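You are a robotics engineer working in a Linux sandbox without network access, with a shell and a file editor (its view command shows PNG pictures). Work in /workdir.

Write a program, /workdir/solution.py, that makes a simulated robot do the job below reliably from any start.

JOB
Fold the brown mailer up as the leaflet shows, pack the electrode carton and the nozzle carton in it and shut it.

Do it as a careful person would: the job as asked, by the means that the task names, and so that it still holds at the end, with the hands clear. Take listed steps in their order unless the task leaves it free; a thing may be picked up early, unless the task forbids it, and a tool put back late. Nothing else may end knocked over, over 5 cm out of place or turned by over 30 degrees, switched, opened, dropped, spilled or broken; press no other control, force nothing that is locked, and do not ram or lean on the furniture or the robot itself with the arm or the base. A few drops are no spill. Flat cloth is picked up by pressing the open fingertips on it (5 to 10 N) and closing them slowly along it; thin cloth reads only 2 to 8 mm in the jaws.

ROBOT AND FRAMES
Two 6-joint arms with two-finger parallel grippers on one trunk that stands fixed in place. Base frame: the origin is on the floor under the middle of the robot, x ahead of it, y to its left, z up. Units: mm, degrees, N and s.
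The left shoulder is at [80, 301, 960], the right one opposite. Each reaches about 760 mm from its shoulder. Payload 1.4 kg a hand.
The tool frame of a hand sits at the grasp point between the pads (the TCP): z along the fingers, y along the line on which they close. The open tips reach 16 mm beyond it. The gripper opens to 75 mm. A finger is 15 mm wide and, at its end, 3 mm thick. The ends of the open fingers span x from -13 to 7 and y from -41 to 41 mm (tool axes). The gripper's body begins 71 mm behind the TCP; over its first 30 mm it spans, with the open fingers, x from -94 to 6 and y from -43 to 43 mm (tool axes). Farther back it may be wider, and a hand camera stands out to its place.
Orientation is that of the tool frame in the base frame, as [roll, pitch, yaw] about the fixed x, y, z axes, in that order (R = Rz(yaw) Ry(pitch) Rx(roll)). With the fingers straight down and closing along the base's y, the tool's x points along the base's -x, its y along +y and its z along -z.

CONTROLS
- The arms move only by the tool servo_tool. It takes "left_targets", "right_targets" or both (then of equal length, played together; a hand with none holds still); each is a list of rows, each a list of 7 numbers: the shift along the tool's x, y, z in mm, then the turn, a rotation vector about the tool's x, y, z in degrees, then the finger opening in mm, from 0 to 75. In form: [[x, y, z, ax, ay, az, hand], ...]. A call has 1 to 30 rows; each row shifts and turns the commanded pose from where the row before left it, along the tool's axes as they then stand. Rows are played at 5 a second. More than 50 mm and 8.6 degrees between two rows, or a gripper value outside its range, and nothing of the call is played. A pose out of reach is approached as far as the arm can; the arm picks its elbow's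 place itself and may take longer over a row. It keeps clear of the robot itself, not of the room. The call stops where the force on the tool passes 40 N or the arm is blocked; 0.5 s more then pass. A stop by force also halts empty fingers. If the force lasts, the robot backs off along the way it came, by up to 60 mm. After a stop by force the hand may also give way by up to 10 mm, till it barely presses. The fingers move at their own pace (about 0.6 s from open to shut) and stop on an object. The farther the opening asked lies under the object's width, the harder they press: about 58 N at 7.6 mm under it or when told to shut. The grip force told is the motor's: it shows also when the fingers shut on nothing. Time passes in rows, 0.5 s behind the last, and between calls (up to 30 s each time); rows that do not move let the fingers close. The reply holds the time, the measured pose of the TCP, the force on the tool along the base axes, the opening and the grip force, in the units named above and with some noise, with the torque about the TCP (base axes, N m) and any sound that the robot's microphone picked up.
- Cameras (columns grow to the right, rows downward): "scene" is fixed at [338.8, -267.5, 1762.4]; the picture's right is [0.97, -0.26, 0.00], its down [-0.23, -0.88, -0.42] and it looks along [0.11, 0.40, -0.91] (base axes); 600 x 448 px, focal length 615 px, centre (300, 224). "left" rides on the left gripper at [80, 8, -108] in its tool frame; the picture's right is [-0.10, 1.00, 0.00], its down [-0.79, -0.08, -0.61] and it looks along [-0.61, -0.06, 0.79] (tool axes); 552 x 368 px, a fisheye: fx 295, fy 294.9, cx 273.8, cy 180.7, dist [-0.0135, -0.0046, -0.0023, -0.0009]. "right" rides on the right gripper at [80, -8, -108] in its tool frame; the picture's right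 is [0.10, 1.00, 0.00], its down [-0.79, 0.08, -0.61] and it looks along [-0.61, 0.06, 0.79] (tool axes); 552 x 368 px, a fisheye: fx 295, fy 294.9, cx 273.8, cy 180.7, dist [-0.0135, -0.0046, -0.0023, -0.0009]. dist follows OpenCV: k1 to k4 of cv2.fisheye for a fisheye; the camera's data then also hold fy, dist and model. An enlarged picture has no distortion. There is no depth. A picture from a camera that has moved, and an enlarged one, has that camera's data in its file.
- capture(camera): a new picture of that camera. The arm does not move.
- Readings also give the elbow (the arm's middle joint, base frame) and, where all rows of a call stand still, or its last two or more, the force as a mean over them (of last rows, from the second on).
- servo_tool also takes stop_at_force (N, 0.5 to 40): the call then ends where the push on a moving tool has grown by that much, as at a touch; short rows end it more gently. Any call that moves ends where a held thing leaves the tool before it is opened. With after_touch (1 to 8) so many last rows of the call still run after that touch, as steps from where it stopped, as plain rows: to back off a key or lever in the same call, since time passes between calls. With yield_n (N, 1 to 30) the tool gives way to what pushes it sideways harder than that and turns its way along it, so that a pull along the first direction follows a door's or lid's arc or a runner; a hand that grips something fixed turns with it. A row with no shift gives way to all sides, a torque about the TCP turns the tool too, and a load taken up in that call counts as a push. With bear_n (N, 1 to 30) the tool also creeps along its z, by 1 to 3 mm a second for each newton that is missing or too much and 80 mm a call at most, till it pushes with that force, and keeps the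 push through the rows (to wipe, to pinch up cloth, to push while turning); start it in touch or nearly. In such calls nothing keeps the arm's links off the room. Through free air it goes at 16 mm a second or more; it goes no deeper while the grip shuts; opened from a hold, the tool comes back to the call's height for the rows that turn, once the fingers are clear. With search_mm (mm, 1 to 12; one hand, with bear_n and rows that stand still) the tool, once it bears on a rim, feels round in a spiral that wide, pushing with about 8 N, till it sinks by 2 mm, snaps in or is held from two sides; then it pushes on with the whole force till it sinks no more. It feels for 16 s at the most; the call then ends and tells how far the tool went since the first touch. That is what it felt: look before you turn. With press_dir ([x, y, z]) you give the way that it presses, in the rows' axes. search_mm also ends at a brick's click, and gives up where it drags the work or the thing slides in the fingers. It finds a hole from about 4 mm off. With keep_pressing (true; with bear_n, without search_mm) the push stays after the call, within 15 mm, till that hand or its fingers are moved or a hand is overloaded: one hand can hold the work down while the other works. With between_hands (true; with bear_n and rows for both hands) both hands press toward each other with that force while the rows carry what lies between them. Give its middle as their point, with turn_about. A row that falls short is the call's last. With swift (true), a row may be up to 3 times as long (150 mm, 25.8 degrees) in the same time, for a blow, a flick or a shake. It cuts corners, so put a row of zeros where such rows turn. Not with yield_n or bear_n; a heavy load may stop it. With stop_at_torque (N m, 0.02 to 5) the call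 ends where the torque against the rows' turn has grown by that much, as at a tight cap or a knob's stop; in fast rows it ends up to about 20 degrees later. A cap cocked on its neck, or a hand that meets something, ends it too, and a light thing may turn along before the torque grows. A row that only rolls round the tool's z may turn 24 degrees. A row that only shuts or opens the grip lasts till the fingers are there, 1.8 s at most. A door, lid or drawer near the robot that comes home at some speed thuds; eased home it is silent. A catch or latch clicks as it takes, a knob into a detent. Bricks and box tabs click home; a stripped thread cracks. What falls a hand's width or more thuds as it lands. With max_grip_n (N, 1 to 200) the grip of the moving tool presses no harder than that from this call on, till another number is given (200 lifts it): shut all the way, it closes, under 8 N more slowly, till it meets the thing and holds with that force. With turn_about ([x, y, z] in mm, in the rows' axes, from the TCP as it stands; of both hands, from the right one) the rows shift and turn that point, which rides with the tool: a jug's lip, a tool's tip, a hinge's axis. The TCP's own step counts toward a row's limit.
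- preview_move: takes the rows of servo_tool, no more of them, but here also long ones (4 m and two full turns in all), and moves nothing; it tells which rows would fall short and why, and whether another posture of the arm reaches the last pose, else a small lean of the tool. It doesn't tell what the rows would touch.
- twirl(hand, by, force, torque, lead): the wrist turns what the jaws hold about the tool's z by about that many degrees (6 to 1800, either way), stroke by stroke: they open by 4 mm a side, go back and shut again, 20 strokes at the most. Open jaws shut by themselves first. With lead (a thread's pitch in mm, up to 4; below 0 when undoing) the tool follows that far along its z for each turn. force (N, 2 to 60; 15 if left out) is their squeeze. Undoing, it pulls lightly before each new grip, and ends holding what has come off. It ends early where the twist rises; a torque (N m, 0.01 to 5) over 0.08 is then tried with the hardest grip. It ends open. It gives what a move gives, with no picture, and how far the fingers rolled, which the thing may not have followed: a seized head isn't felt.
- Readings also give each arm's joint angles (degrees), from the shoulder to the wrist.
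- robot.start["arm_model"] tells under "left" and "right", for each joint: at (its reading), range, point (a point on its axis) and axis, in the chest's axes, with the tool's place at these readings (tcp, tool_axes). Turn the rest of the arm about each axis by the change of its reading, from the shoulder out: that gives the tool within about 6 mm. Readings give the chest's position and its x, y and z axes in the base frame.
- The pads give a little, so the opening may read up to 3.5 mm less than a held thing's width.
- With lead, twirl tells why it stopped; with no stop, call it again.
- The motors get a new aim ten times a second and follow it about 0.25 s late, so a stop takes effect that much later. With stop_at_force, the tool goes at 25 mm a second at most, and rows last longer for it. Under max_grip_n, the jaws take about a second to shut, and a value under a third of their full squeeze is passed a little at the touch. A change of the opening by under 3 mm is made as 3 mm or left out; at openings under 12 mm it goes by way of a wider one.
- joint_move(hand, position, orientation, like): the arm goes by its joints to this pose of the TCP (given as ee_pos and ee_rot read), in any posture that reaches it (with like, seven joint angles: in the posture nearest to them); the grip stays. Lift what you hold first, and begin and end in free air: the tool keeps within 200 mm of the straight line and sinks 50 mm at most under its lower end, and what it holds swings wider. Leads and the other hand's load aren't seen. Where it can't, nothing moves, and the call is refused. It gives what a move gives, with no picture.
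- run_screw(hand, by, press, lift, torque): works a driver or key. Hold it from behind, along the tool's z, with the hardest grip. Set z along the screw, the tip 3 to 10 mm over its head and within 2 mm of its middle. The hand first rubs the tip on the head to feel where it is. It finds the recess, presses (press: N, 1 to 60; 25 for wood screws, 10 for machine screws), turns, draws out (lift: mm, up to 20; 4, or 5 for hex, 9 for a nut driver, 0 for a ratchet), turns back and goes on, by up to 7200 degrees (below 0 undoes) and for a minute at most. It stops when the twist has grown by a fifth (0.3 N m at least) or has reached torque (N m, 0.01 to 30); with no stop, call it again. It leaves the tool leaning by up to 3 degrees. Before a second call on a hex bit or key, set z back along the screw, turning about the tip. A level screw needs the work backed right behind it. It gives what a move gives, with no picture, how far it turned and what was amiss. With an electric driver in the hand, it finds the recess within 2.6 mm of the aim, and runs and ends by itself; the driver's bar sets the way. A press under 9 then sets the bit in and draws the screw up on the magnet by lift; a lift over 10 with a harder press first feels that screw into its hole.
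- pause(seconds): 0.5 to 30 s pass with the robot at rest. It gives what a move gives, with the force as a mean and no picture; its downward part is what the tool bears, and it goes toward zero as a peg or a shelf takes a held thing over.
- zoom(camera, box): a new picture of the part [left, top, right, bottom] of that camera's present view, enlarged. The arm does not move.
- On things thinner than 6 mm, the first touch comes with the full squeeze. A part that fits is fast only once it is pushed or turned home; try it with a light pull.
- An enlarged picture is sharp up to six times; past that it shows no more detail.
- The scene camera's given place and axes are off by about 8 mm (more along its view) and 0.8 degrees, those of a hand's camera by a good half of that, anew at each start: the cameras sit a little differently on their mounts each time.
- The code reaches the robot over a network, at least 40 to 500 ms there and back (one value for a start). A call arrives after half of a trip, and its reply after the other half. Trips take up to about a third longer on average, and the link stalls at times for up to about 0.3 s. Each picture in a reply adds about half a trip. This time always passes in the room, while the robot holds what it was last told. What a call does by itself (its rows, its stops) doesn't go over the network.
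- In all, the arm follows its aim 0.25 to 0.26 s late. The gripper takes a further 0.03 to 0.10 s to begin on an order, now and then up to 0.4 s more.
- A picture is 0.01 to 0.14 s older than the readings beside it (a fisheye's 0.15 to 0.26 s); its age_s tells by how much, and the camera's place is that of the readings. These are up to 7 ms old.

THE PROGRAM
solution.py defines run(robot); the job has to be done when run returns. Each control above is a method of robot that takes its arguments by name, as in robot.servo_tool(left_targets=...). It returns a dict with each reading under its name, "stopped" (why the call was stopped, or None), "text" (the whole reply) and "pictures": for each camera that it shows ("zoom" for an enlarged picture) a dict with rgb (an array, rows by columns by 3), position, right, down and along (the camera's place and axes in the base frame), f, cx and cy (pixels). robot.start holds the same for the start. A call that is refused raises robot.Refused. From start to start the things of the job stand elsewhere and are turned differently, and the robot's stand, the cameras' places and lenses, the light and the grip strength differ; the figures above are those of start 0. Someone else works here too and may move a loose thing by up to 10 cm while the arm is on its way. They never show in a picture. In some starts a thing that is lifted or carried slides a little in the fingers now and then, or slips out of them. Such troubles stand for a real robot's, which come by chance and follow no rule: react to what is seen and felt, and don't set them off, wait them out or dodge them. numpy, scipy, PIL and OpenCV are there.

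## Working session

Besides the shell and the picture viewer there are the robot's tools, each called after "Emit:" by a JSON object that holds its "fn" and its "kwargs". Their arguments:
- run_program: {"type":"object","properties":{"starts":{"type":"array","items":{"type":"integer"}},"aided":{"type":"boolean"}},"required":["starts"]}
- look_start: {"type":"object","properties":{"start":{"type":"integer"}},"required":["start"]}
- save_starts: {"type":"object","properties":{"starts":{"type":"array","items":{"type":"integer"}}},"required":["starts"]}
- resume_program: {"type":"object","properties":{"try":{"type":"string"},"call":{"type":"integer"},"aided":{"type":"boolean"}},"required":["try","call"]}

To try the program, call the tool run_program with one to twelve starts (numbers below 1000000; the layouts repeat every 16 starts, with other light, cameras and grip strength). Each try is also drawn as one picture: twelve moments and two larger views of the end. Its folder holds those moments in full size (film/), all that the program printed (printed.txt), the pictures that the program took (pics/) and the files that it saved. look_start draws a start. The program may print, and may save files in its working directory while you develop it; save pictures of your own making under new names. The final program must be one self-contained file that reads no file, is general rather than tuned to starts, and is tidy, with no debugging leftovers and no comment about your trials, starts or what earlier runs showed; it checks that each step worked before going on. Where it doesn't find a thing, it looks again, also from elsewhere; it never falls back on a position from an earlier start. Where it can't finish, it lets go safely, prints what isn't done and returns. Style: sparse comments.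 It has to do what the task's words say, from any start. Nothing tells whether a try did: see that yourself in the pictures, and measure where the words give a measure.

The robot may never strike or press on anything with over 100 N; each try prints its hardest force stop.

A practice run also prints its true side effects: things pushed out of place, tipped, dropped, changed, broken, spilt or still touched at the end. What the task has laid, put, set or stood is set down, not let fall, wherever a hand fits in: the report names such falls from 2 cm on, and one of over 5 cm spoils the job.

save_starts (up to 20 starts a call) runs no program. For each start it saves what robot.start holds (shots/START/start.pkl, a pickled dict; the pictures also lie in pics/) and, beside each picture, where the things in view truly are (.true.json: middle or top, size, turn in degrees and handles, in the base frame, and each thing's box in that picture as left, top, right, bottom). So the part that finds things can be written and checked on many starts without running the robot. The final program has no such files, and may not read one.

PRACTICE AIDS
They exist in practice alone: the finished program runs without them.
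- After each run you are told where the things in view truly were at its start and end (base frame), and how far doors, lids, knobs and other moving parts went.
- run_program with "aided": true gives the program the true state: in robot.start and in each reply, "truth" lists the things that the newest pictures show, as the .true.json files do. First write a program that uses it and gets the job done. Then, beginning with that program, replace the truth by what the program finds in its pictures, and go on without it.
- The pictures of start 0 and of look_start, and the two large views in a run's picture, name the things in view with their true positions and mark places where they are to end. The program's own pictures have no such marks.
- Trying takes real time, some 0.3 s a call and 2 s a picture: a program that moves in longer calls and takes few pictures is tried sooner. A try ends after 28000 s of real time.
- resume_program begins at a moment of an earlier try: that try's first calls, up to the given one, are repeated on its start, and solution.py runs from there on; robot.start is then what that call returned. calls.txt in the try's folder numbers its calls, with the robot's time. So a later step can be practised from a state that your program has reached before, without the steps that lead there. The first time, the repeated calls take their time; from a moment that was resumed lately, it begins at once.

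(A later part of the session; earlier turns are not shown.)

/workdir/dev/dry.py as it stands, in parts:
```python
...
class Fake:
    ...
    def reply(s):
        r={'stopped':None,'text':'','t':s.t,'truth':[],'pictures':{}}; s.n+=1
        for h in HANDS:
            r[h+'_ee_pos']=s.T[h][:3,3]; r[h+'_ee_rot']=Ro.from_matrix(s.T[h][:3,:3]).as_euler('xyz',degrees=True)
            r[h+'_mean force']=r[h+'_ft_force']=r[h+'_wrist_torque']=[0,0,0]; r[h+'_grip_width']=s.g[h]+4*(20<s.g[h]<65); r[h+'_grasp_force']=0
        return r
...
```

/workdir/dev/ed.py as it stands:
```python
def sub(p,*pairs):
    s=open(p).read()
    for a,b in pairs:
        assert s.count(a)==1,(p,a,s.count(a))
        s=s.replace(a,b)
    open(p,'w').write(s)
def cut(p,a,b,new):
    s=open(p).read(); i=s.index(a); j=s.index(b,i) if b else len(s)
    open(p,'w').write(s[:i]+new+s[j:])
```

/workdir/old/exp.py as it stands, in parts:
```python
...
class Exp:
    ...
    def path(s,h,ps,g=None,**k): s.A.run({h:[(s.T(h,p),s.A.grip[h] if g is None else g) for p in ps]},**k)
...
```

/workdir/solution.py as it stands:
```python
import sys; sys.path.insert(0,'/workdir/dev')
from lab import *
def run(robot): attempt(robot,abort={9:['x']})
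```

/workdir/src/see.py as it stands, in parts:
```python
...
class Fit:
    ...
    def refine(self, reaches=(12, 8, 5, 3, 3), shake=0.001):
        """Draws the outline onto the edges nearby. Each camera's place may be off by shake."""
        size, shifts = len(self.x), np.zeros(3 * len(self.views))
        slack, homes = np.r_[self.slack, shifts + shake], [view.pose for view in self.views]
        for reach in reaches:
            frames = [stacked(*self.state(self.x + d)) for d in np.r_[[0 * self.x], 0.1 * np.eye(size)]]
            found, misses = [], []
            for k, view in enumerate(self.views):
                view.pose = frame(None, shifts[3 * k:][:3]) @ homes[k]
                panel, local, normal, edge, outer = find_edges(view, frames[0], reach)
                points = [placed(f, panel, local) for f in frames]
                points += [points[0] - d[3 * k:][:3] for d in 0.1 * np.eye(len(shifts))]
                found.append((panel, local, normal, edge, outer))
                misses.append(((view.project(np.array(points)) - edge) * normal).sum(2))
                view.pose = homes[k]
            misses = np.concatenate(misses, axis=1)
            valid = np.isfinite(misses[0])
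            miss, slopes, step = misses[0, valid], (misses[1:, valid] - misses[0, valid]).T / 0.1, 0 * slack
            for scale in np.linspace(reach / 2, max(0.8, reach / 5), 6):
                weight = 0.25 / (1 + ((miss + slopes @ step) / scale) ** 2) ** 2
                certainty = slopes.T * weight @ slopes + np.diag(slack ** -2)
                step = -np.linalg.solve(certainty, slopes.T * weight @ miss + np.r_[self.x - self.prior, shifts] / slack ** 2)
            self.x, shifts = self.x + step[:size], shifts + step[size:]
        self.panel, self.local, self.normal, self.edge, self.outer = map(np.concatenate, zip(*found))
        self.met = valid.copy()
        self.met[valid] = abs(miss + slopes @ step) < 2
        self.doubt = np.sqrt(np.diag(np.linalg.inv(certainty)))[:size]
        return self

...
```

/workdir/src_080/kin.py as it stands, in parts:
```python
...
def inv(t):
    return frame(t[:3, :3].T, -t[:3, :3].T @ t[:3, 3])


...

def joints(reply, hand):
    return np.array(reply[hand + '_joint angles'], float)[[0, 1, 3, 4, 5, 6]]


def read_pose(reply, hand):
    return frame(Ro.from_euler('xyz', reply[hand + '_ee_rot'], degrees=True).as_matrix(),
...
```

```bash
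cd /workdir; python3 - <<'E'
import sys; sys.path.insert(0,'dev')
from ed import *
sub('src/kin.py',("""def joints(reply, hand):
    return np.array(reply[hand + '_joint angles'], float)[[0, 1, 3, 4, 5, 6]]


""",""))
sub('src/see.py',("        self.doubt = np.sqrt(np.diag(np.linalg.inv(certainty)))[:size]\n",""))
E
python3 dev/build.py && python3 -c "import solution" && python3 -m pyflakes solution.py 2>&1 | head; rm -rf src_094; cp -r src src_094
```

```text
unused: [] left: ["            print(f'Looking again: {trouble}.')", "        print('The mailer is folded, packed and shut.')", "        print(f'Giving up: {trouble}. Not done:', ', '.join(step[0] for step in steps) + '.')"]
1981 lines; longest 159
python3.13: No module named pyflakes
```

Emit:
{"fn": "run_program", "kwargs": {"starts": [108,109,110,111,112,113,114,115,116,117,118,119]}}

```text
start 108: the program ran to its end; ended at 1043 s after 517 calls; force stops 1, the hardest at 40 N; side effects: none; picture: runs/095_start108/film.png
truly, at the start (base frame, mm): brown mailer middle [420.0, 16.0, 741.0], turned -111.0 degrees; electrode carton middle [537.0, 250.0, 748.0], turned -20.0 degrees; brown mailer inside top [424.0, 15.0, 743.0], turned -111.0 degrees; nozzle carton middle [530.0, -272.0, 748.0], turned 27.0 degrees; brown mailer right inner wall middle [355.0, -155.0, 741.0], turned to -0.0 degrees (shut 90.0, open 0.0); brown mailer left front ear middle [384.0, 145.0, 741.0], turned to -0.0 degrees (shut 90.0, open 0.0); brown mailer left inner wall middle [485.0, 187.0, 741.0], turned to -0.0 degrees (shut 90.0, open 0.0); brown mailer left wall top middle [474.0, 157.0, 741.0], turned to -0.0 degrees (shut 90.0, open 0.0); brown mailer right wall top middle [366.0, -125.0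, 741.0], turned to -0.0 degrees (shut 90.0, open 0.0)
truly, at the end (base frame, mm): brown mailer middle [422.0, 6.0, 741.0], turned -90.0 degrees; electrode carton middle [425.0, 384.0, 748.0], turned 0.0 degrees; brown mailer inside top [426.0, 6.0, 743.0], turned -90.0 degrees; nozzle carton middle [419.0, -391.0, 748.0], turned -1.0 degrees; brown mailer right inner wall middle [423.0, -177.0, 743.0], turned to -0.1 degrees (shut 90.0, open 0.0); brown mailer left wall top middle [421.0, 130.0, 792.0], turned to 41.1 degrees (shut 90.0, open 0.0)
truly, parts that move: brown mailer right inner wall turns from 90 (shut) to 0 (open) degrees: -0 at the start, -0.1 to -0 on the way, -0.1 at the end; brown mailer left front ear turns from 90 (shut) to 0 (open) degrees: -0 at the start, -29.1 to 147.9 on the way, 84.3 at the end; brown mailer left inner wall turns from 90 (shut) to 0 (open) degrees: -0 at the start, -1.6 to 119 on the way, 71.1 at the end; brown mailer left wall top turns from 90 (shut) to 0 (open) degrees: -0 at the start, -0 to 72.2 on the way, 41.1 at the end; brown mailer right wall top turns from 90 (shut) to 0 (open) degrees: -0 at the start, -0 to 0.5 on the way, 0.2 at the end; brown mailer front wall turns from 90 (shut) to 0 (open) degrees: 0 at the start, 0 to 147.3 on the way, 81.3 at the end; brown mailer left outer wall turns from 90 (shut) to 0 (open) degrees: -0 at the start, -0.2 to 90.4 on the way, 51.9 at the end; brown mailer right front ear turns from 90 (shut) to 0 (open) degrees: -0 at the start, -29.1 to 144 on the way, 81.8 at the end
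Looking again: a hand has met something in its way.
Looking again: the card has sprung back.
Looking again: the card has sprung back.
Looking again: the card has sprung back.
Giving up: the card has sprung back. Not done: the left side wall, the left tab, the right side wall, the right tab, packing the electrode carton, packing the nozzle carton, the right wing, the left wing and the tuck flap, shutting the lid.

start 109: the program ran to its end; ended at 1026 s after 471 calls; force stops 0; side effects: none; picture: runs/095_start109/film.png
truly, at the start (base frame, mm): brown mailer middle [407.0, 25.0, 741.0], turned -79.0 degrees; electrode carton middle [457.0, 452.0, 748.0], turned 62.0 degrees; brown mailer inside top [411.0, 26.0, 743.0], turned -79.0 degrees; nozzle carton middle [374.0, -269.0, 748.0], turned 167.0 degrees; brown mailer left inner wall middle [373.0, 205.0, 741.0], turned to -0.0 degrees (shut 90.0, open 0.0); brown mailer left wall top middle [379.0, 173.0, 741.0], turned to -0.0 degrees (shut 90.0, open 0.0); brown mailer left outer wall middle [385.0, 141.0, 741.0], turned to -0.0 degrees (shut 90.0, open 0.0); brown mailer left back ear middle [466.0, 145.0, 741.0], turned to 0.0 degrees (shut 90.0, open 0.0); brown mailer left front ear middle [309.0, 116.0, 741.0], turned to -0.0 degrees (shut 90.0, open 0.0); brown mailer front wall middle [328.0, 10.0, 741.0], turned to 0.0 degrees (shut 90.0, open 0.0); brown mailer right front ear middle [349.0, -95.0, 741.0], turned to -0.0 degrees (shut 90.0, open 0.0); brown mailer left lid wing middle [547.0, 151.0, 741.0], turned to 0.0 degrees (shut 90.0, open 0.0); brown mailer right outer wall middle [429.0, -91.0, 741.0], turned to -0.0 degrees (shut 90.0, open 0.0); brown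 mailer right wall top middle [435.0, -123.0, 741.0], turned to -0.0 degrees (shut 90.0, open 0.0); brown mailer back wall middle [487.0, 40.0, 741.0], turned to -0.0 degrees (shut 90.0, open 0.0); brown mailer right inner wall middle [441.0, -155.0, 741.0], turned to -0.0 degrees (shut 90.0, open 0.0)
truly, at the end (base frame, mm): brown mailer middle [398.0, -4.0, 741.0], turned -91.0 degrees; electrode carton middle [377.0, -2.0, 751.0], turned -91.0 degrees
truly, parts that move: brown mailer left inner wall turns from 90 (shut) to 0 (open) degrees: -0 at the start, -1.6 to 110.3 on the way, 97.9 at the end; brown mailer left wall top turns from 90 (shut) to 0 (open) degrees: -0 at the start, -0 to 90.3 on the way, 81.3 at the end; brown mailer left outer wall turns from 90 (shut) to 0 (open) degrees: -0 at the start, -0 to 90.4 on the way, 89.6 at the end; brown mailer left back ear turns from 90 (shut) to 0 (open) degrees: 0 at the start, -56 to 150.4 on the way, 89.5 at the end; brown mailer left front ear turns from 90 (shut) to 0 (open) degrees: -0 at the start, -48.1 to 146.4 on the way, 89.4 at the end; brown mailer front wall turns from 90 (shut) to 0 (open) degrees: 0 at the start, 0 to 152 on the way, 89.2 at the end; brown mailer right front ear turns from 90 (shut) to 0 (open) degrees: -0 at the start, -48.1 to 149.8 on the way, 89.4 at the end; brown mailer left lid wing turns from 90 (shut) to 0 (open) degrees: 0 at the start, 0 to 158.4 on the way, 93.6 at the end
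The mailer is folded, packed and shut.

start 110: the program ran to its end; ended at 997 s after 445 calls; force stops 0; side effects: none; picture: runs/095_start110/film.png
truly, at the start (base frame, mm): brown mailer middle [374.0, 60.0, 741.0], turned -86.0 degrees; electrode carton middle [340.0, 415.0, 748.0], turned 61.0 degrees; brown mailer inside top [378.0, 61.0, 743.0], turned -86.0 degrees; nozzle carton middle [440.0, -198.0, 748.0], turned 62.0 degrees; brown mailer left inner wall middle [360.0, 243.0, 741.0], turned to -0.0 degrees (shut 90.0, open 0.0); brown mailer left wall top middle [362.0, 211.0, 741.0], turned to -0.0 degrees (shut 90.0, open 0.0); brown mailer left outer wall middle [365.0, 178.0, 741.0], turned to -0.0 degrees (shut 90.0, open 0.0); brown mailer right front ear middle [303.0, -53.0, 741.0], turned to -0.0 degrees (shut 90.0, open 0.0); brown mailer left front ear middle [286.0, 161.0, 741.0], turned to -0.0 degrees (shut 90.0, open 0.0); brown mailer left back ear middle [445.0, 174.0, 741.0], turned to 0.0 degrees (shut 90.0, open 0.0); brown mailer front wall middle [293.0, 54.0, 741.0], turned to 0.0 degrees (shut 90.0, open 0.0); brown mailer right outer wall middle [383.0, -57.0, 741.0], turned to -0.0 degrees (shut 90.0, open 0.0); brown mailer right wall top middle [385.0, -90.0, 741.0], turned to -0.0 degrees (shut 90.0, open 0.0); brown mailer right inner wall middle [388.0, -122.0, 741.0], turned to -0.0 degrees (shut 90.0, open 0.0); brown mailer left lid wing middle [526.0, 171.0, 741.0], turned to 0.0 degrees (shut 90.0, open 0.0); brown mailer right back ear middle [461.0, -41.0, 741.0], turned to 0.0 degrees (shut 90.0, open 0.0)
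truly, at the end (base frame, mm): brown mailer middle [402.0, -7.0, 741.0], turned -88.0 degrees
truly, parts that move: brown mailer left inner wall turns from 90 (shut) to 0 (open) degrees: -0 at the start, -1.6 to 110.6 on the way, 98.1 at the end; brown mailer left wall top turns from 90 (shut) to 0 (open) degrees: -0 at the start, -0 to 92 on the way, 81.1 at the end; brown mailer left outer wall turns from 90 (shut) to 0 (open) degrees: -0 at the start, -0 to 90.3 on the way, 89.6 at the end; brown mailer right front ear turns from 90 (shut) to 0 (open) degrees: -0 at the start, -55.4 to 147.2 on the way, 89.4 at the end; brown mailer left front ear turns from 90 (shut) to 0 (open) degrees: -0 at the start, -55.4 to 144.7 on the way, 89.4 at the end; brown mailer left back ear turns from 90 (shut) to 0 (open) degrees: 0 at the start, -57.8 to 150.2 on the way, 89.5 at the end; brown mailer front wall turns from 90 (shut) to 0 (open) degrees: 0 at the start, 0 to 154 on the way, 89.3 at the end; brown mailer right outer wall turns from 90 (shut) to 0 (open) degrees: -0 at the start, -0 to 90.3 on the way, 89.6 at the end
The mailer is folded, packed and shut.

start 111: the program ran to its end; ended at 1088 s after 424 calls; force stops 0; side effects: none; picture: runs/095_start111/film.png
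truly, at the start (base frame, mm): brown mailer middle [372.0, -27.0, 741.0], turned -117.0 degrees; electrode carton middle [434.0, 260.0, 748.0], turned 56.0 degrees; brown mailer inside top [375.0, -29.0, 743.0], turned -117.0 degrees; nozzle carton middle [359.0, -342.0, 748.0], turned -171.0 degrees; brown mailer left front ear middle [350.0, 104.0, 741.0], turned to -0.0 degrees (shut 90.0, open 0.0); brown mailer front wall middle [300.0, 9.0, 741.0], turned to 0.0 degrees (shut 90.0, open 0.0); brown mailer right inner wall middle [289.0, -190.0, 741.0], turned to -0.0 degrees (shut 90.0, open 0.0); brown mailer left outer wall middle [425.0, 78.0, 741.0], turned to -0.0 degrees (shut 90.0, open 0.0); brown mailer right wall top middle [303.0, -162.0, 741.0], turned to -0.0 degrees (shut 90.0, open 0.0); brown mailer left wall top middle [440.0, 107.0, 741.0], turned to -0.0 degrees (shut 90.0, open 0.0); brown mailer right outer wall middle [318.0, -133.0, 741.0], turned to -0.0 degrees (shut 90.0, open 0.0); brown mailer right back ear middle [394.0, -159.0, 741.0], turned to 0.0 degrees (shut 90.0, open 0.0); brown mailer left inner wall middle [455.0, 136.0, 741.0], turned to -0.0 degrees (shut 90.0, open 0.0); brown mailer right lid wing middle [470.0, -188.0, 741.0], turned to 0.0 degrees (shut 90.0, open 0.0); brown mailer right front ear middle [252.0, -87.0, 741.0], turned to -0.0 degrees (shut 90.0, open 0.0); brown mailer left back ear middle [491.0, 32.0, 741.0], turned to 0.0 degrees (shut 90.0, open 0.0)
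truly, at the end (base frame, mm): brown mailer middle [406.0, -5.0, 741.0], turned -92.0 degrees; electrode carton middle [384.0, -4.0, 751.0], turned -91.0 degrees
truly, parts that move: brown mailer left front ear turns from 90 (shut) to 0 (open) degrees: -0 at the start, -42.6 to 148.6 on the way, 89.4 at the end; brown mailer front wall turns from 90 (shut) to 0 (open) degrees: 0 at the start, -0.1 to 150.5 on the way, 89.3 at the end; brown mailer right inner wall turns from 90 (shut) to 0 (open) degrees: -0 at the start, -0 to 109.9 on the way, 96.9 at the end; brown mailer left outer wall turns from 90 (shut) to 0 (open) degrees: -0 at the start, -0.1 to 90.4 on the way, 89.6 at the end; brown mailer right wall top turns from 90 (shut) to 0 (open) degrees: -0 at the start, -0 to 99.5 on the way, 82.3 at the end; brown mailer left wall top turns from 90 (shut) to 0 (open) degrees: -0 at the start, -0 to 87.3 on the way, 80.8 at the end; brown mailer right outer wall turns from 90 (shut) to 0 (open) degrees: -0 at the start, -0 to 90.4 on the way, 89.6 at the end; brown mailer right back ear turns from 90 (shut) to 0 (open) degrees: 0 at the start, -58.4 to 145 on the way, 89.5 at the end
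The mailer is folded, packed and shut.

start 112: the program ran to its end; ended at 981 s after 466 calls; force stops 0; side effects: none; picture: runs/095_start112/film.png
truly, at the start (base frame, mm): brown mailer middle [453.0, 150.0, 741.0], turned -125.0 degrees; electrode carton middle [400.0, 385.0, 748.0], turned -27.0 degrees; brown mailer inside top [456.0, 147.0, 743.0], turned -125.0 degrees; nozzle carton middle [399.0, -64.0, 748.0], turned 71.0 degrees; brown mailer front wall middle [387.0, 196.0, 741.0], turned to 0.0 degrees (shut 90.0, open 0.0); brown mailer left front ear middle [449.0, 283.0, 741.0], turned to -0.0 degrees (shut 90.0, open 0.0); brown mailer right front ear middle [326.0, 107.0, 741.0], turned to -0.0 degrees (shut 90.0, open 0.0); brown mailer left outer wall middle [520.0, 246.0, 741.0], turned to -0.0 degrees (shut 90.0, open 0.0); brown mailer left wall top middle [539.0, 273.0, 741.0], turned to -0.0 degrees (shut 90.0, open 0.0); brown mailer left inner wall middle [557.0, 299.0, 741.0], turned to -0.0 degrees (shut 90.0, open 0.0); brown mailer right outer wall middle [385.0, 53.0, 741.0], turned to -0.0 degrees (shut 90.0, open 0.0); brown mailer right wall top middle [366.0, 26.0, 741.0], turned to -0.0 degrees (shut 90.0, open 0.0); brown mailer back wall middle [519.0, 103.0, 741.0], turned to -0.0 degrees (shut 90.0, open 0.0); brown mailer left back ear middle [580.0, 192.0, 741.0], turned to 0.0 degrees (shut 90.0, open 0.0); brown mailer right inner wall middle [348.0, 0.0, 741.0], turned to -0.0 degrees (shut 90.0, open 0.0); brown mailer right back ear middle [457.0, 16.0, 741.0], turned to 0.0 degrees (shut 90.0, open 0.0)
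truly, at the end (base frame, mm): brown mailer middle [390.0, -4.0, 741.0], turned -90.0 degrees; electrode carton middle [369.0, -5.0, 751.0], turned -89.0 degrees
truly, parts that move: brown mailer front wall turns from 90 (shut) to 0 (open) degrees: 0 at the start, -0.1 to 147.3 on the way, 89.2 at the end; brown mailer left front ear turns from 90 (shut) to 0 (open) degrees: -0 at the start, -29.2 to 152.6 on the way, 89.4 at the end; brown mailer right front ear turns from 90 (shut) to 0 (open) degrees: -0 at the start, -29.2 to 146.6 on the way, 89.4 at the end; brown mailer left outer wall turns from 90 (shut) to 0 (open) degrees: -0 at the start, -0.5 to 90.4 on the way, 89.5 at the end; brown mailer left wall top turns from 90 (shut) to 0 (open) degrees: -0 at the start, -0 to 95.4 on the way, 93.3 at the end; brown mailer left inner wall turns from 90 (shut) to 0 (open) degrees: -0 at the start, -0 to 112.3 on the way, 86 at the end; brown mailer right outer wall turns from 90 (shut) to 0 (open) degrees: -0 at the start, -0.1 to 90.4 on the way, 89.6 at the end; brown mailer right wall top turns from 90 (shut) to 0 (open) degrees: -0 at the start, -0 to 99.4 on the way, 82.2 at the end
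Looking again: the left hand has not got to [215. 510. 950.].
The mailer is folded, packed and shut.

start 113: the program ran to its end; ended at 980 s after 435 calls; force stops 1, the hardest at 43 N; side effects: none; picture: runs/095_start113/film.png
truly, at the start (base frame, mm): brown mailer middle [435.0, -82.0, 741.0], turned -62.0 degrees; electrode carton middle [583.0, 248.0, 748.0], turned 35.0 degrees; brown mailer inside top [439.0, -80.0, 743.0], turned -62.0 degrees; nozzle carton middle [577.0, -315.0, 748.0], turned -31.0 degrees; brown mailer left inner wall middle [350.0, 80.0, 741.0], turned to -0.0 degrees (shut 90.0, open 0.0); brown mailer left wall top middle [365.0, 51.0, 741.0], turned to -0.0 degrees (shut 90.0, open 0.0); brown mailer left outer wall middle [380.0, 22.0, 741.0], turned to -0.0 degrees (shut 90.0, open 0.0); brown mailer left front ear middle [315.0, -24.0, 741.0], turned to -0.0 degrees (shut 90.0, open 0.0); brown mailer left back ear middle [456.0, 50.0, 741.0], turned to 0.0 degrees (shut 90.0, open 0.0); brown mailer left lid wing middle [532.0, 80.0, 741.0], turned to 0.0 degrees (shut 90.0, open 0.0); brown mailer front wall middle [364.0, -120.0, 741.0], turned to 0.0 degrees (shut 90.0, open 0.0); brown mailer back wall middle [507.0, -45.0, 741.0], turned to -0.0 degrees (shut 90.0, open 0.0); brown mailer lid middle [577.0, -8.0, 741.0], turned to -0.0 degrees (shut 90.0, open 0.0); brown mailer right front ear middle [415.0, -214.0, 741.0], turned to -0.0 degrees (shut 90.0, open 0.0); brown mailer right outer wall middle [490.0, -187.0, 741.0], turned to -0.0 degrees (shut 90.0, open 0.0); brown mailer tuck flap middle [644.0, 28.0, 741.0], turned to -0.0 degrees (shut 90.0, open 0.0)
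truly, at the end (base frame, mm): brown mailer middle [389.0, -5.0, 741.0], turned -90.0 degrees; electrode carton middle [370.0, -3.0, 751.0], turned -89.0 degrees
truly, parts that move: brown mailer left inner wall turns from 90 (shut) to 0 (open) degrees: -0 at the start, -1.6 to 110.8 on the way, 99.5 at the end; brown mailer left wall top turns from 90 (shut) to 0 (open) degrees: -0 at the start, -0 to 79.9 on the way, 79.7 at the end; brown mailer left outer wall turns from 90 (shut) to 0 (open) degrees: -0 at the start, -0 to 90.4 on the way, 89.6 at the end; brown mailer left front ear turns from 90 (shut) to 0 (open) degrees: -0 at the start, -38.7 to 148.8 on the way, 89.5 at the end; brown mailer left back ear turns from 90 (shut) to 0 (open) degrees: 0 at the start, -57.4 to 148.6 on the way, 89.5 at the end; brown mailer left lid wing turns from 90 (shut) to 0 (open) degrees: 0 at the start, 0 to 159.1 on the way, 94.2 at the end; brown mailer front wall turns from 90 (shut) to 0 (open) degrees: 0 at the start, 0 to 149.6 on the way, 89.2 at the end; brown mailer back wall turns from 90 (shut) to 0 (open) degrees: -0 at the start, -0 to 154.6 on the way, 91.2 at the end
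Looking again: a hand has met something in its way.
The mailer is folded, packed and shut.

start 114: the program ran to its end; ended at 983 s after 482 calls; force stops 0; side effects: none; picture: runs/095_start114/film.png
truly, at the start (base frame, mm): brown mailer middle [494.0, 38.0, 741.0], turned -121.0 degrees; electrode carton middle [392.0, 269.0, 748.0], turned 107.0 degrees; brown mailer inside top [497.0, 36.0, 743.0], turned -121.0 degrees; nozzle carton middle [563.0, -365.0, 748.0], turned -169.0 degrees; brown mailer front wall middle [425.0, 80.0, 741.0], turned to 0.0 degrees (shut 90.0, open 0.0); brown mailer right front ear middle [370.0, -13.0, 741.0], turned to -0.0 degrees (shut 90.0, open 0.0); brown mailer left front ear middle [481.0, 171.0, 741.0], turned to -0.0 degrees (shut 90.0, open 0.0); brown mailer right outer wall middle [433.0, -63.0, 741.0], turned to -0.0 degrees (shut 90.0, open 0.0); brown mailer right wall top middle [416.0, -91.0, 741.0], turned to -0.0 degrees (shut 90.0, open 0.0); brown mailer right inner wall middle [400.0, -118.0, 741.0], turned to -0.0 degrees (shut 90.0, open 0.0); brown mailer left outer wall middle [554.0, 139.0, 741.0], turned to -0.0 degrees (shut 90.0, open 0.0); brown mailer left wall top middle [571.0, 168.0, 741.0], turned to -0.0 degrees (shut 90.0, open 0.0); brown mailer back wall middle [563.0, -4.0, 741.0], turned to -0.0 degrees (shut 90.0, open 0.0); brown mailer right back ear middle [507.0, -95.0, 741.0], turned to 0.0 degrees (shut 90.0, open 0.0); brown mailer left inner wall middle [588.0, 195.0, 741.0], turned to -0.0 degrees (shut 90.0, open 0.0); brown mailer left back ear middle [617.0, 89.0, 741.0], turned to 0.0 degrees (shut 90.0, open 0.0)
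truly, at the end (base frame, mm): electrode carton middle [377.0, 0.0, 751.0], turned 94.0 degrees
truly, parts that move: brown mailer front wall turns from 90 (shut) to 0 (open) degrees: 0 at the start, 0 to 148.7 on the way, 89.2 at the end; brown mailer right front ear turns from 90 (shut) to 0 (open) degrees: -0 at the start, -35 to 147.2 on the way, 89.4 at the end; brown mailer left front ear turns from 90 (shut) to 0 (open) degrees: -0 at the start, -35 to 149.9 on the way, 89.5 at the end; brown mailer right outer wall turns from 90 (shut) to 0 (open) degrees: -0 at the start, -0.1 to 90.3 on the way, 89.6 at the end; brown mailer right wall top turns from 90 (shut) to 0 (open) degrees: -0 at the start, -0.2 to 98.3 on the way, 81.5 at the end; brown mailer right inner wall turns from 90 (shut) to 0 (open) degrees: -0 at the start, -0 to 110.7 on the way, 97.7 at the end; brown mailer left outer wall turns from 90 (shut) to 0 (open) degrees: -0 at the start, -0.4 to 90.4 on the way, 89.6 at the end; brown mailer left wall top turns from 90 (shut) to 0 (open) degrees: -0 at the start, -0 to 80.4 on the way, 78.3 at the end
The mailer is folded, packed and shut.

start 115: the program ran to its end; ended at 941 s after 456 calls; force stops 0; side effects: none; picture: runs/095_start115/film.png
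truly, at the start (base frame, mm): brown mailer middle [460.0, 28.0, 741.0], turned -92.0 degrees; electrode carton middle [508.0, 475.0, 748.0], turned 65.0 degrees; brown mailer inside top [464.0, 28.0, 743.0], turned -92.0 degrees; nozzle carton middle [414.0, -238.0, 748.0], turned 34.0 degrees; brown mailer right front ear middle [377.0, -77.0, 741.0], turned to -0.0 degrees (shut 90.0, open 0.0); brown mailer front wall middle [379.0, 30.0, 741.0], turned to 0.0 degrees (shut 90.0, open 0.0); brown mailer right outer wall middle [456.0, -90.0, 741.0], turned to -0.0 degrees (shut 90.0, open 0.0); brown mailer right wall top middle [455.0, -123.0, 741.0], turned to -0.0 degrees (shut 90.0, open 0.0); brown mailer right inner wall middle [454.0, -155.0, 741.0], turned to -0.0 degrees (shut 90.0, open 0.0); brown mailer left front ear middle [384.0, 138.0, 741.0], turned to -0.0 degrees (shut 90.0, open 0.0); brown mailer right back ear middle [536.0, -82.0, 741.0], turned to 0.0 degrees (shut 90.0, open 0.0); brown mailer back wall middle [541.0, 25.0, 741.0], turned to -0.0 degrees (shut 90.0, open 0.0); brown mailer left outer wall middle [463.0, 146.0, 741.0], turned to -0.0 degrees (shut 90.0, open 0.0); brown mailer left wall top middle [465.0, 179.0, 741.0], turned to -0.0 degrees (shut 90.0, open 0.0); brown mailer left inner wall middle [466.0, 211.0, 741.0], turned to -0.0 degrees (shut 90.0, open 0.0); brown mailer right lid wing middle [617.0, -76.0, 741.0], turned to 0.0 degrees (shut 90.0, open 0.0)
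truly, at the end (base frame, mm): brown mailer middle [401.0, -1.0, 741.0], turned -90.0 degrees
truly, parts that move: brown mailer right front ear turns from 90 (shut) to 0 (open) degrees: -0 at the start, -46.5 to 149.5 on the way, 89.4 at the end; brown mailer front wall turns from 90 (shut) to 0 (open) degrees: 0 at the start, 0 to 151.6 on the way, 89.3 at the end; brown mailer right outer wall turns from 90 (shut) to 0 (open) degrees: -0 at the start, -0 to 90.3 on the way, 89.6 at the end; brown mailer right wall top turns from 90 (shut) to 0 (open) degrees: -0 at the start, -0 to 98.4 on the way, 81.7 at the end; brown mailer right inner wall turns from 90 (shut) to 0 (open) degrees: -0 at the start, -1.6 to 100.8 on the way, 97.5 at the end; brown mailer left front ear turns from 90 (shut) to 0 (open) degrees: -0 at the start, -46.5 to 147.8 on the way, 89.4 at the end; brown mailer right back ear turns from 90 (shut) to 0 (open) degrees: 0 at the start, -49.1 to 146.9 on the way, 89.5 at the end; brown mailer back wall turns from 90 (shut) to 0 (open) degrees: -0 at the start, -0 to 152.2 on the way, 91.2 at the end
The mailer is folded, packed and shut.

start 116: the program ran to its end; ended at 913 s after 428 calls; force stops 0; side effects: none; picture: runs/095_start116/film.png
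truly, at the start (base frame, mm): brown mailer middle [472.0, 30.0, 741.0], turned -98.0 degrees; electrode carton middle [575.0, 295.0, 748.0], turned -168.0 degrees; brown mailer inside top [476.0, 29.0, 743.0], turned -98.0 degrees; nozzle carton middle [528.0, -245.0, 748.0], turned -153.0 degrees; brown mailer right inner wall middle [446.0, -151.0, 741.0], turned to -0.0 degrees (shut 90.0, open 0.0); brown mailer left inner wall middle [499.0, 211.0, 741.0], turned to -0.0 degrees (shut 90.0, open 0.0)
truly, at the end (base frame, mm): brown mailer middle [396.0, 2.0, 741.0], turned -89.0 degrees; electrode carton middle [376.0, 2.0, 751.0], turned 94.0 degrees
truly, parts that move: brown mailer right inner wall turns from 90 (shut) to 0 (open) degrees: -0 at the start, -0 to 109.9 on the way, 98.2 at the end; brown mailer left inner wall turns from 90 (shut) to 0 (open) degrees: -0 at the start, -0 to 110.8 on the way, 98.2 at the end; brown mailer front wall turns from 90 (shut) to 0 (open) degrees: 0 at the start, 0 to 153 on the way, 89.3 at the end; brown mailer left front ear turns from 90 (shut) to 0 (open) degrees: -0 at the start, -51.8 to 148.8 on the way, 89.4 at the end; brown mailer left outer wall turns from 90 (shut) to 0 (open) degrees: -0 at the start, -0.3 to 90.4 on the way, 89.6 at the end; brown mailer left wall top turns from 90 (shut) to 0 (open) degrees: -0 at the start, -0 to 91 on the way, 81 at the end; brown mailer right front ear turns from 90 (shut) to 0 (open) degrees: -0 at the start, -51.8 to 147 on the way, 89.4 at the end; brown mailer back wall turns from 90 (shut) to 0 (open) degrees: -0 at the start, -0 to 154.7 on the way, 91.2 at the end
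The mailer is folded, packed and shut.

start 117: the program ran to its end; ended at 1023 s after 437 calls; force stops 0; side effects: none; picture: runs/095_start117/film.png
truly, at the start (base frame, mm): brown mailer middle [306.0, 29.0, 741.0], turned -108.0 degrees; electrode carton middle [262.0, 405.0, 748.0], turned -146.0 degrees; brown mailer inside top [309.0, 28.0, 743.0], turned -108.0 degrees; nozzle carton middle [319.0, -223.0, 748.0], turned -38.0 degrees; brown mailer right back ear middle [349.0, -97.0, 741.0], turned to 0.0 degrees (shut 90.0, open 0.0); brown mailer right outer wall middle [270.0, -84.0, 741.0], turned to -0.0 degrees (shut 90.0, open 0.0); brown mailer right wall top middle [260.0, -115.0, 741.0], turned to -0.0 degrees (shut 90.0, open 0.0); brown mailer right inner wall middle [251.0, -145.0, 741.0], turned to -0.0 degrees (shut 90.0, open 0.0); brown mailer back wall middle [383.0, 4.0, 741.0], turned to -0.0 degrees (shut 90.0, open 0.0); brown mailer left inner wall middle [361.0, 203.0, 741.0], turned to -0.0 degrees (shut 90.0, open 0.0); brown mailer left wall top middle [351.0, 173.0, 741.0], turned to -0.0 degrees (shut 90.0, open 0.0); brown mailer right lid wing middle [429.0, -113.0, 741.0], turned to 0.0 degrees (shut 90.0, open 0.0); brown mailer left outer wall middle [341.0, 141.0, 741.0], turned to -0.0 degrees (shut 90.0, open 0.0); brown mailer right front ear middle [197.0, -50.0, 741.0], turned to -0.0 degrees (shut 90.0, open 0.0); brown mailer left front ear middle [262.0, 155.0, 741.0], turned to -0.0 degrees (shut 90.0, open 0.0); brown mailer lid middle [459.0, -19.0, 741.0], turned to -0.0 degrees (shut 90.0, open 0.0)
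truly, at the end (base frame, mm): electrode carton middle [376.0, -5.0, 751.0], turned 90.0 degrees
truly, parts that move: brown mailer right back ear turns from 90 (shut) to 0 (open) degrees: 0 at the start, -61.4 to 148 on the way, 89.5 at the end; brown mailer right outer wall turns from 90 (shut) to 0 (open) degrees: -0 at the start, -0.1 to 90.3 on the way, 89.6 at the end; brown mailer right wall top turns from 90 (shut) to 0 (open) degrees: -0 at the start, -0 to 98.9 on the way, 81.7 at the end; brown mailer right inner wall turns from 90 (shut) to 0 (open) degrees: -0 at the start, -0 to 110.1 on the way, 97.5 at the end; brown mailer back wall turns from 90 (shut) to 0 (open) degrees: -0 at the start, -0.1 to 155.8 on the way, 91.2 at the end; brown mailer left inner wall turns from 90 (shut) to 0 (open) degrees: -0 at the start, -0 to 110.9 on the way, 98.7 at the end; brown mailer left wall top turns from 90 (shut) to 0 (open) degrees: -0 at the start, -0 to 91.1 on the way, 80.5 at the end; brown mailer right lid wing turns from 90 (shut) to 0 (open) degrees: 0 at the start, 0 to 159.7 on the way, 94.7 at the end
The mailer is folded, packed and shut.

start 118: the program ran to its end; ended at 967 s after 448 calls; force stops 0; side effects: none; picture: runs/095_start118/film.png
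truly, at the start (base frame, mm): brown mailer middle [417.0, -25.0, 741.0], turned -127.0 degrees; electrode carton middle [296.0, 194.0, 748.0], turned -157.0 degrees; brown mailer inside top [420.0, -27.0, 743.0], turned -127.0 degrees; nozzle carton middle [405.0, -233.0, 748.0], turned 96.0 degrees; brown mailer right inner wall middle [307.0, -171.0, 741.0], turned to -0.0 degrees (shut 90.0, open 0.0); brown mailer right wall top middle [326.0, -146.0, 741.0], turned to -0.0 degrees (shut 90.0, open 0.0); brown mailer front wall middle [352.0, 23.0, 741.0], turned to 0.0 degrees (shut 90.0, open 0.0); brown mailer right outer wall middle [346.0, -119.0, 741.0], turned to -0.0 degrees (shut 90.0, open 0.0); brown mailer left front ear middle [417.0, 109.0, 741.0], turned to -0.0 degrees (shut 90.0, open 0.0); brown mailer right back ear middle [416.0, -159.0, 741.0], turned to 0.0 degrees (shut 90.0, open 0.0); brown mailer right lid wing middle [486.0, -200.0, 741.0], turned to 0.0 degrees (shut 90.0, open 0.0); brown mailer right front ear middle [289.0, -63.0, 741.0], turned to -0.0 degrees (shut 90.0, open 0.0); brown mailer left outer wall middle [487.0, 69.0, 741.0], turned to -0.0 degrees (shut 90.0, open 0.0); brown mailer left wall top middle [507.0, 96.0, 741.0], turned to -0.0 degrees (shut 90.0, open 0.0); brown mailer back wall middle [482.0, -74.0, 741.0], turned to -0.0 degrees (shut 90.0, open 0.0); brown mailer left inner wall middle [526.0, 121.0, 741.0], turned to -0.0 degrees (shut 90.0, open 0.0)
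truly, at the end (base frame, mm): brown mailer middle [405.0, -5.0, 741.0], turned -92.0 degrees
truly, parts that move: brown mailer right inner wall turns from 90 (shut) to 0 (open) degrees: -0 at the start, -0 to 110.1 on the way, 97.2 at the end; brown mailer right wall top turns from 90 (shut) to 0 (open) degrees: -0 at the start, -0 to 99.2 on the way, 82 at the end; brown mailer front wall turns from 90 (shut) to 0 (open) degrees: 0 at the start, 0 to 152.8 on the way, 89.3 at the end; brown mailer right outer wall turns from 90 (shut) to 0 (open) degrees: -0 at the start, -0 to 90.4 on the way, 89.6 at the end; brown mailer left front ear turns from 90 (shut) to 0 (open) degrees: -0 at the start, -51 to 148.2 on the way, 89.4 at the end; brown mailer right back ear turns from 90 (shut) to 0 (open) degrees: 0 at the start, -61.2 to 146.6 on the way, 89.5 at the end; brown mailer right lid wing turns from 90 (shut) to 0 (open) degrees: 0 at the start, -1.2 to 156.9 on the way, 92.6 at the end; brown mailer right front ear turns from 90 (shut) to 0 (open) degrees: -0 at the start, -51 to 149.2 on the way, 89.4 at the end
Looking again: the left hand has not got to [388.  92. 784.].
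The mailer is folded, packed and shut.

start 119: the program ran to its end; ended at 950 s after 455 calls; force stops 0; side effects: none; picture: runs/095_start119/film.png
truly, at the start (base frame, mm): brown mailer middle [483.0, 33.0, 741.0], turned -94.0 degrees; electrode carton middle [454.0, 395.0, 748.0], turned -39.0 degrees; brown mailer inside top [487.0, 33.0, 743.0], turned -94.0 degrees; nozzle carton middle [406.0, -315.0, 748.0], turned -103.0 degrees; brown mailer right front ear middle [396.0, -68.0, 741.0], turned to -0.0 degrees (shut 90.0, open 0.0); brown mailer left front ear middle [411.0, 146.0, 741.0], turned to -0.0 degrees (shut 90.0, open 0.0); brown mailer front wall middle [403.0, 39.0, 741.0], turned to 0.0 degrees (shut 90.0, open 0.0); brown mailer right wall top middle [473.0, -117.0, 741.0], turned to -0.0 degrees (shut 90.0, open 0.0); brown mailer right inner wall middle [470.0, -149.0, 741.0], turned to -0.0 degrees (shut 90.0, open 0.0); brown mailer right outer wall middle [475.0, -84.0, 741.0], turned to -0.0 degrees (shut 90.0, open 0.0); brown mailer left outer wall middle [492.0, 151.0, 741.0], turned to -0.0 degrees (shut 90.0, open 0.0); brown mailer left wall top middle [494.0, 184.0, 741.0], turned to -0.0 degrees (shut 90.0, open 0.0); brown mailer left inner wall middle [496.0, 216.0, 741.0], turned to -0.0 degrees (shut 90.0, open 0.0); brown mailer right back ear middle [555.0, -79.0, 741.0], turned to 0.0 degrees (shut 90.0, open 0.0); brown mailer left back ear middle [570.0, 135.0, 741.0], turned to 0.0 degrees (shut 90.0, open 0.0); brown mailer back wall middle [564.0, 28.0, 741.0], turned to -0.0 degrees (shut 90.0, open 0.0)
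truly, at the end (base frame, mm): brown mailer middle [403.0, 13.0, 741.0], turned -89.0 degrees; electrode carton middle [380.0, 13.0, 751.0], turned -90.0 degrees
truly, parts that move: brown mailer right front ear turns from 90 (shut) to 0 (open) degrees: -0 at the start, -45.7 to 150.6 on the way, 89.4 at the end; brown mailer left front ear turns from 90 (shut) to 0 (open) degrees: -0 at the start, -45.7 to 150.2 on the way, 89.4 at the end; brown mailer front wall turns from 90 (shut) to 0 (open) degrees: 0 at the start, 0 to 151.4 on the way, 89.2 at the end; brown mailer right wall top turns from 90 (shut) to 0 (open) degrees: -0 at the start, -0 to 99.4 on the way, 81.7 at the end; brown mailer right inner wall turns from 90 (shut) to 0 (open) degrees: -0 at the start, -1.6 to 110.8 on the way, 97.5 at the end; brown mailer right outer wall turns from 90 (shut) to 0 (open) degrees: -0 at the start, -0 to 90.3 on the way, 89.6 at the end; brown mailer left outer wall turns from 90 (shut) to 0 (open) degrees: -0 at the start, -0.4 to 90.3 on the way, 89.5 at the end; brown mailer left wall top turns from 90 (shut) to 0 (open) degrees: -0 at the start, -0 to 95.4 on the way, 93.8 at the end
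The mailer is folded, packed and shut.
```

```bash
cd /workdir; cp solution.py sol_095.py; ls runs/095_start109 runs/095_start109/film; python3 -c "
from PIL import Image; print(Image.open('runs/095_start109/film.png').size)"
```

```text
runs/095_start109:
calls.txt
film
film.png
pics
printed.txt
solution.py

runs/095_start109/film:
00_0s.png
01_26s.png
02_74s.png
03_114s.png
04_160s.png
05_231s.png
06_364s.png
07_508s.png
08_632s.png
09_741s.png
10_917s.png
11_1026s.png
(1280, 1000)
```

View /workdir/runs/095_start109/film.png

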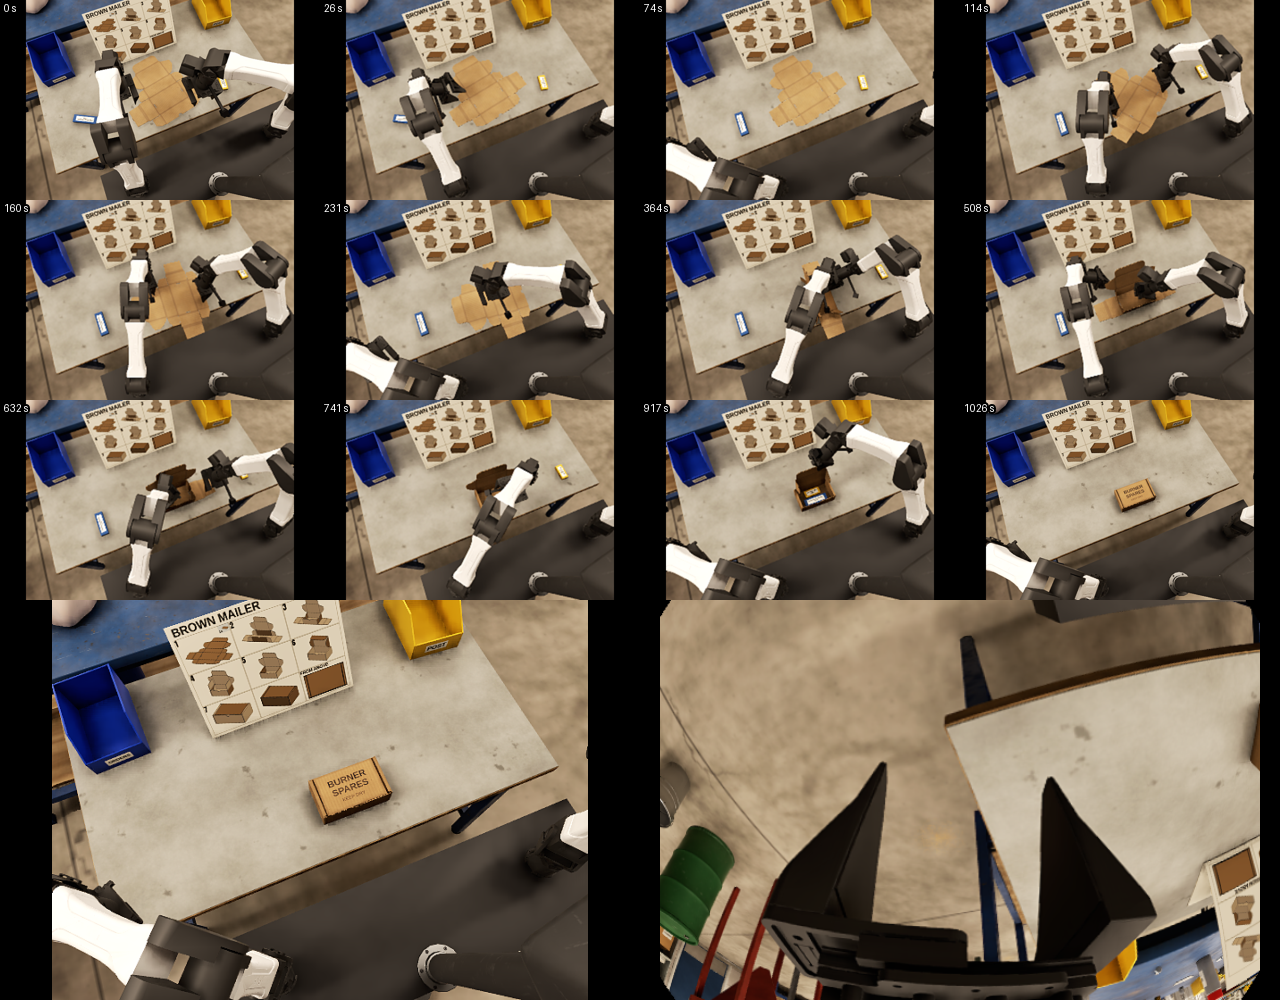

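```bash
cd /workdir; ls runs/095_start109/pics | tail -12; cat mont.py; cat > dev/ends.py <<'E'
import sys,glob,json,numpy as np
from PIL import Image,ImageDraw
run=sys.argv[1]; D=sorted(glob.glob(f'/workdir/runs/{run}_start*'),key=lambda d:int(d.split('start')[1])); W,H=420,300
M=Image.new('RGB',(W*3,H*((len(D)+2)//3)))
for i,d in enumerate(D):
    f=sorted(glob.glob(d+'/pics/*_right.png'),key=lambda p:int(p.split('/')[-1].split('_')[0]))[-1]; im=Image.open(f).convert('RGB')
    a=np.array(im).astype(int); m=(a[...,0]>a[...,2]*1.7)&(a[...,0]>70); m[:20]=0
    from scipy import ndimage as N
    l,n=N.label(N.binary_closing(m,iterations=4)); k=1+np.argmax([ (l==j).sum()*np.exp(-np.hypot(*(np.array(N.center_of_mass(l==j))-(184,276)))/90) for j in range(1,n+1)]); cy,cx=N.center_of_mass(l==k)
    M.paste(im.crop((cx-140,cy-100,cx+140,cy+100)).resize((W,H),Image.LANCZOS),(i%3*W,i//3*H)); ImageDraw.Draw(M).text((i%3*W+4,i//3*H+4),d.split('start')[1],fill=(255,0,0))
M.save('/workdir/v/m.png')
E
python3 dev/ends.py 095
```

```text
492_right.json
492_right.png
505_zoom.json
505_zoom.png
506_left.json
506_left.png
507_right.json
507_right.png
520_zoom.json
520_zoom.png
522_right.json
522_right.png
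import cv2,sys,glob,numpy as np
def mont(files,out,cols=3,scale=1.0,label=True):
    a=[]
    for f in files:
        im=cv2.imread(f) if isinstance(f,str) else f
        if scale!=1: im=cv2.resize(im,None,fx=scale,fy=scale,interpolation=cv2.INTER_AREA if scale<1 else cv2.INTER_CUBIC)
        if label and isinstance(f,str): cv2.putText(im,f.split('/')[-1][:-4],(3,14),0,.5,(0,0,255),1)
        a.append(im)
    h=max(i.shape[0] for i in a); w=max(i.shape[1] for i in a)
    rows=(len(a)+cols-1)//cols
    M=np.zeros((rows*h,cols*w,3),'u1')
    for k,i in enumerate(a): M[k//cols*h:k//cols*h+i.shape[0],k%cols*w:k%cols*w+i.shape[1]]=i
    cv2.imwrite(out,M)
if __name__=='__main__':
    cols=int(sys.argv[1]); scale=float(sys.argv[2]); mont(sys.argv[3:],'/workdir/v/m.png',cols,scale)
```

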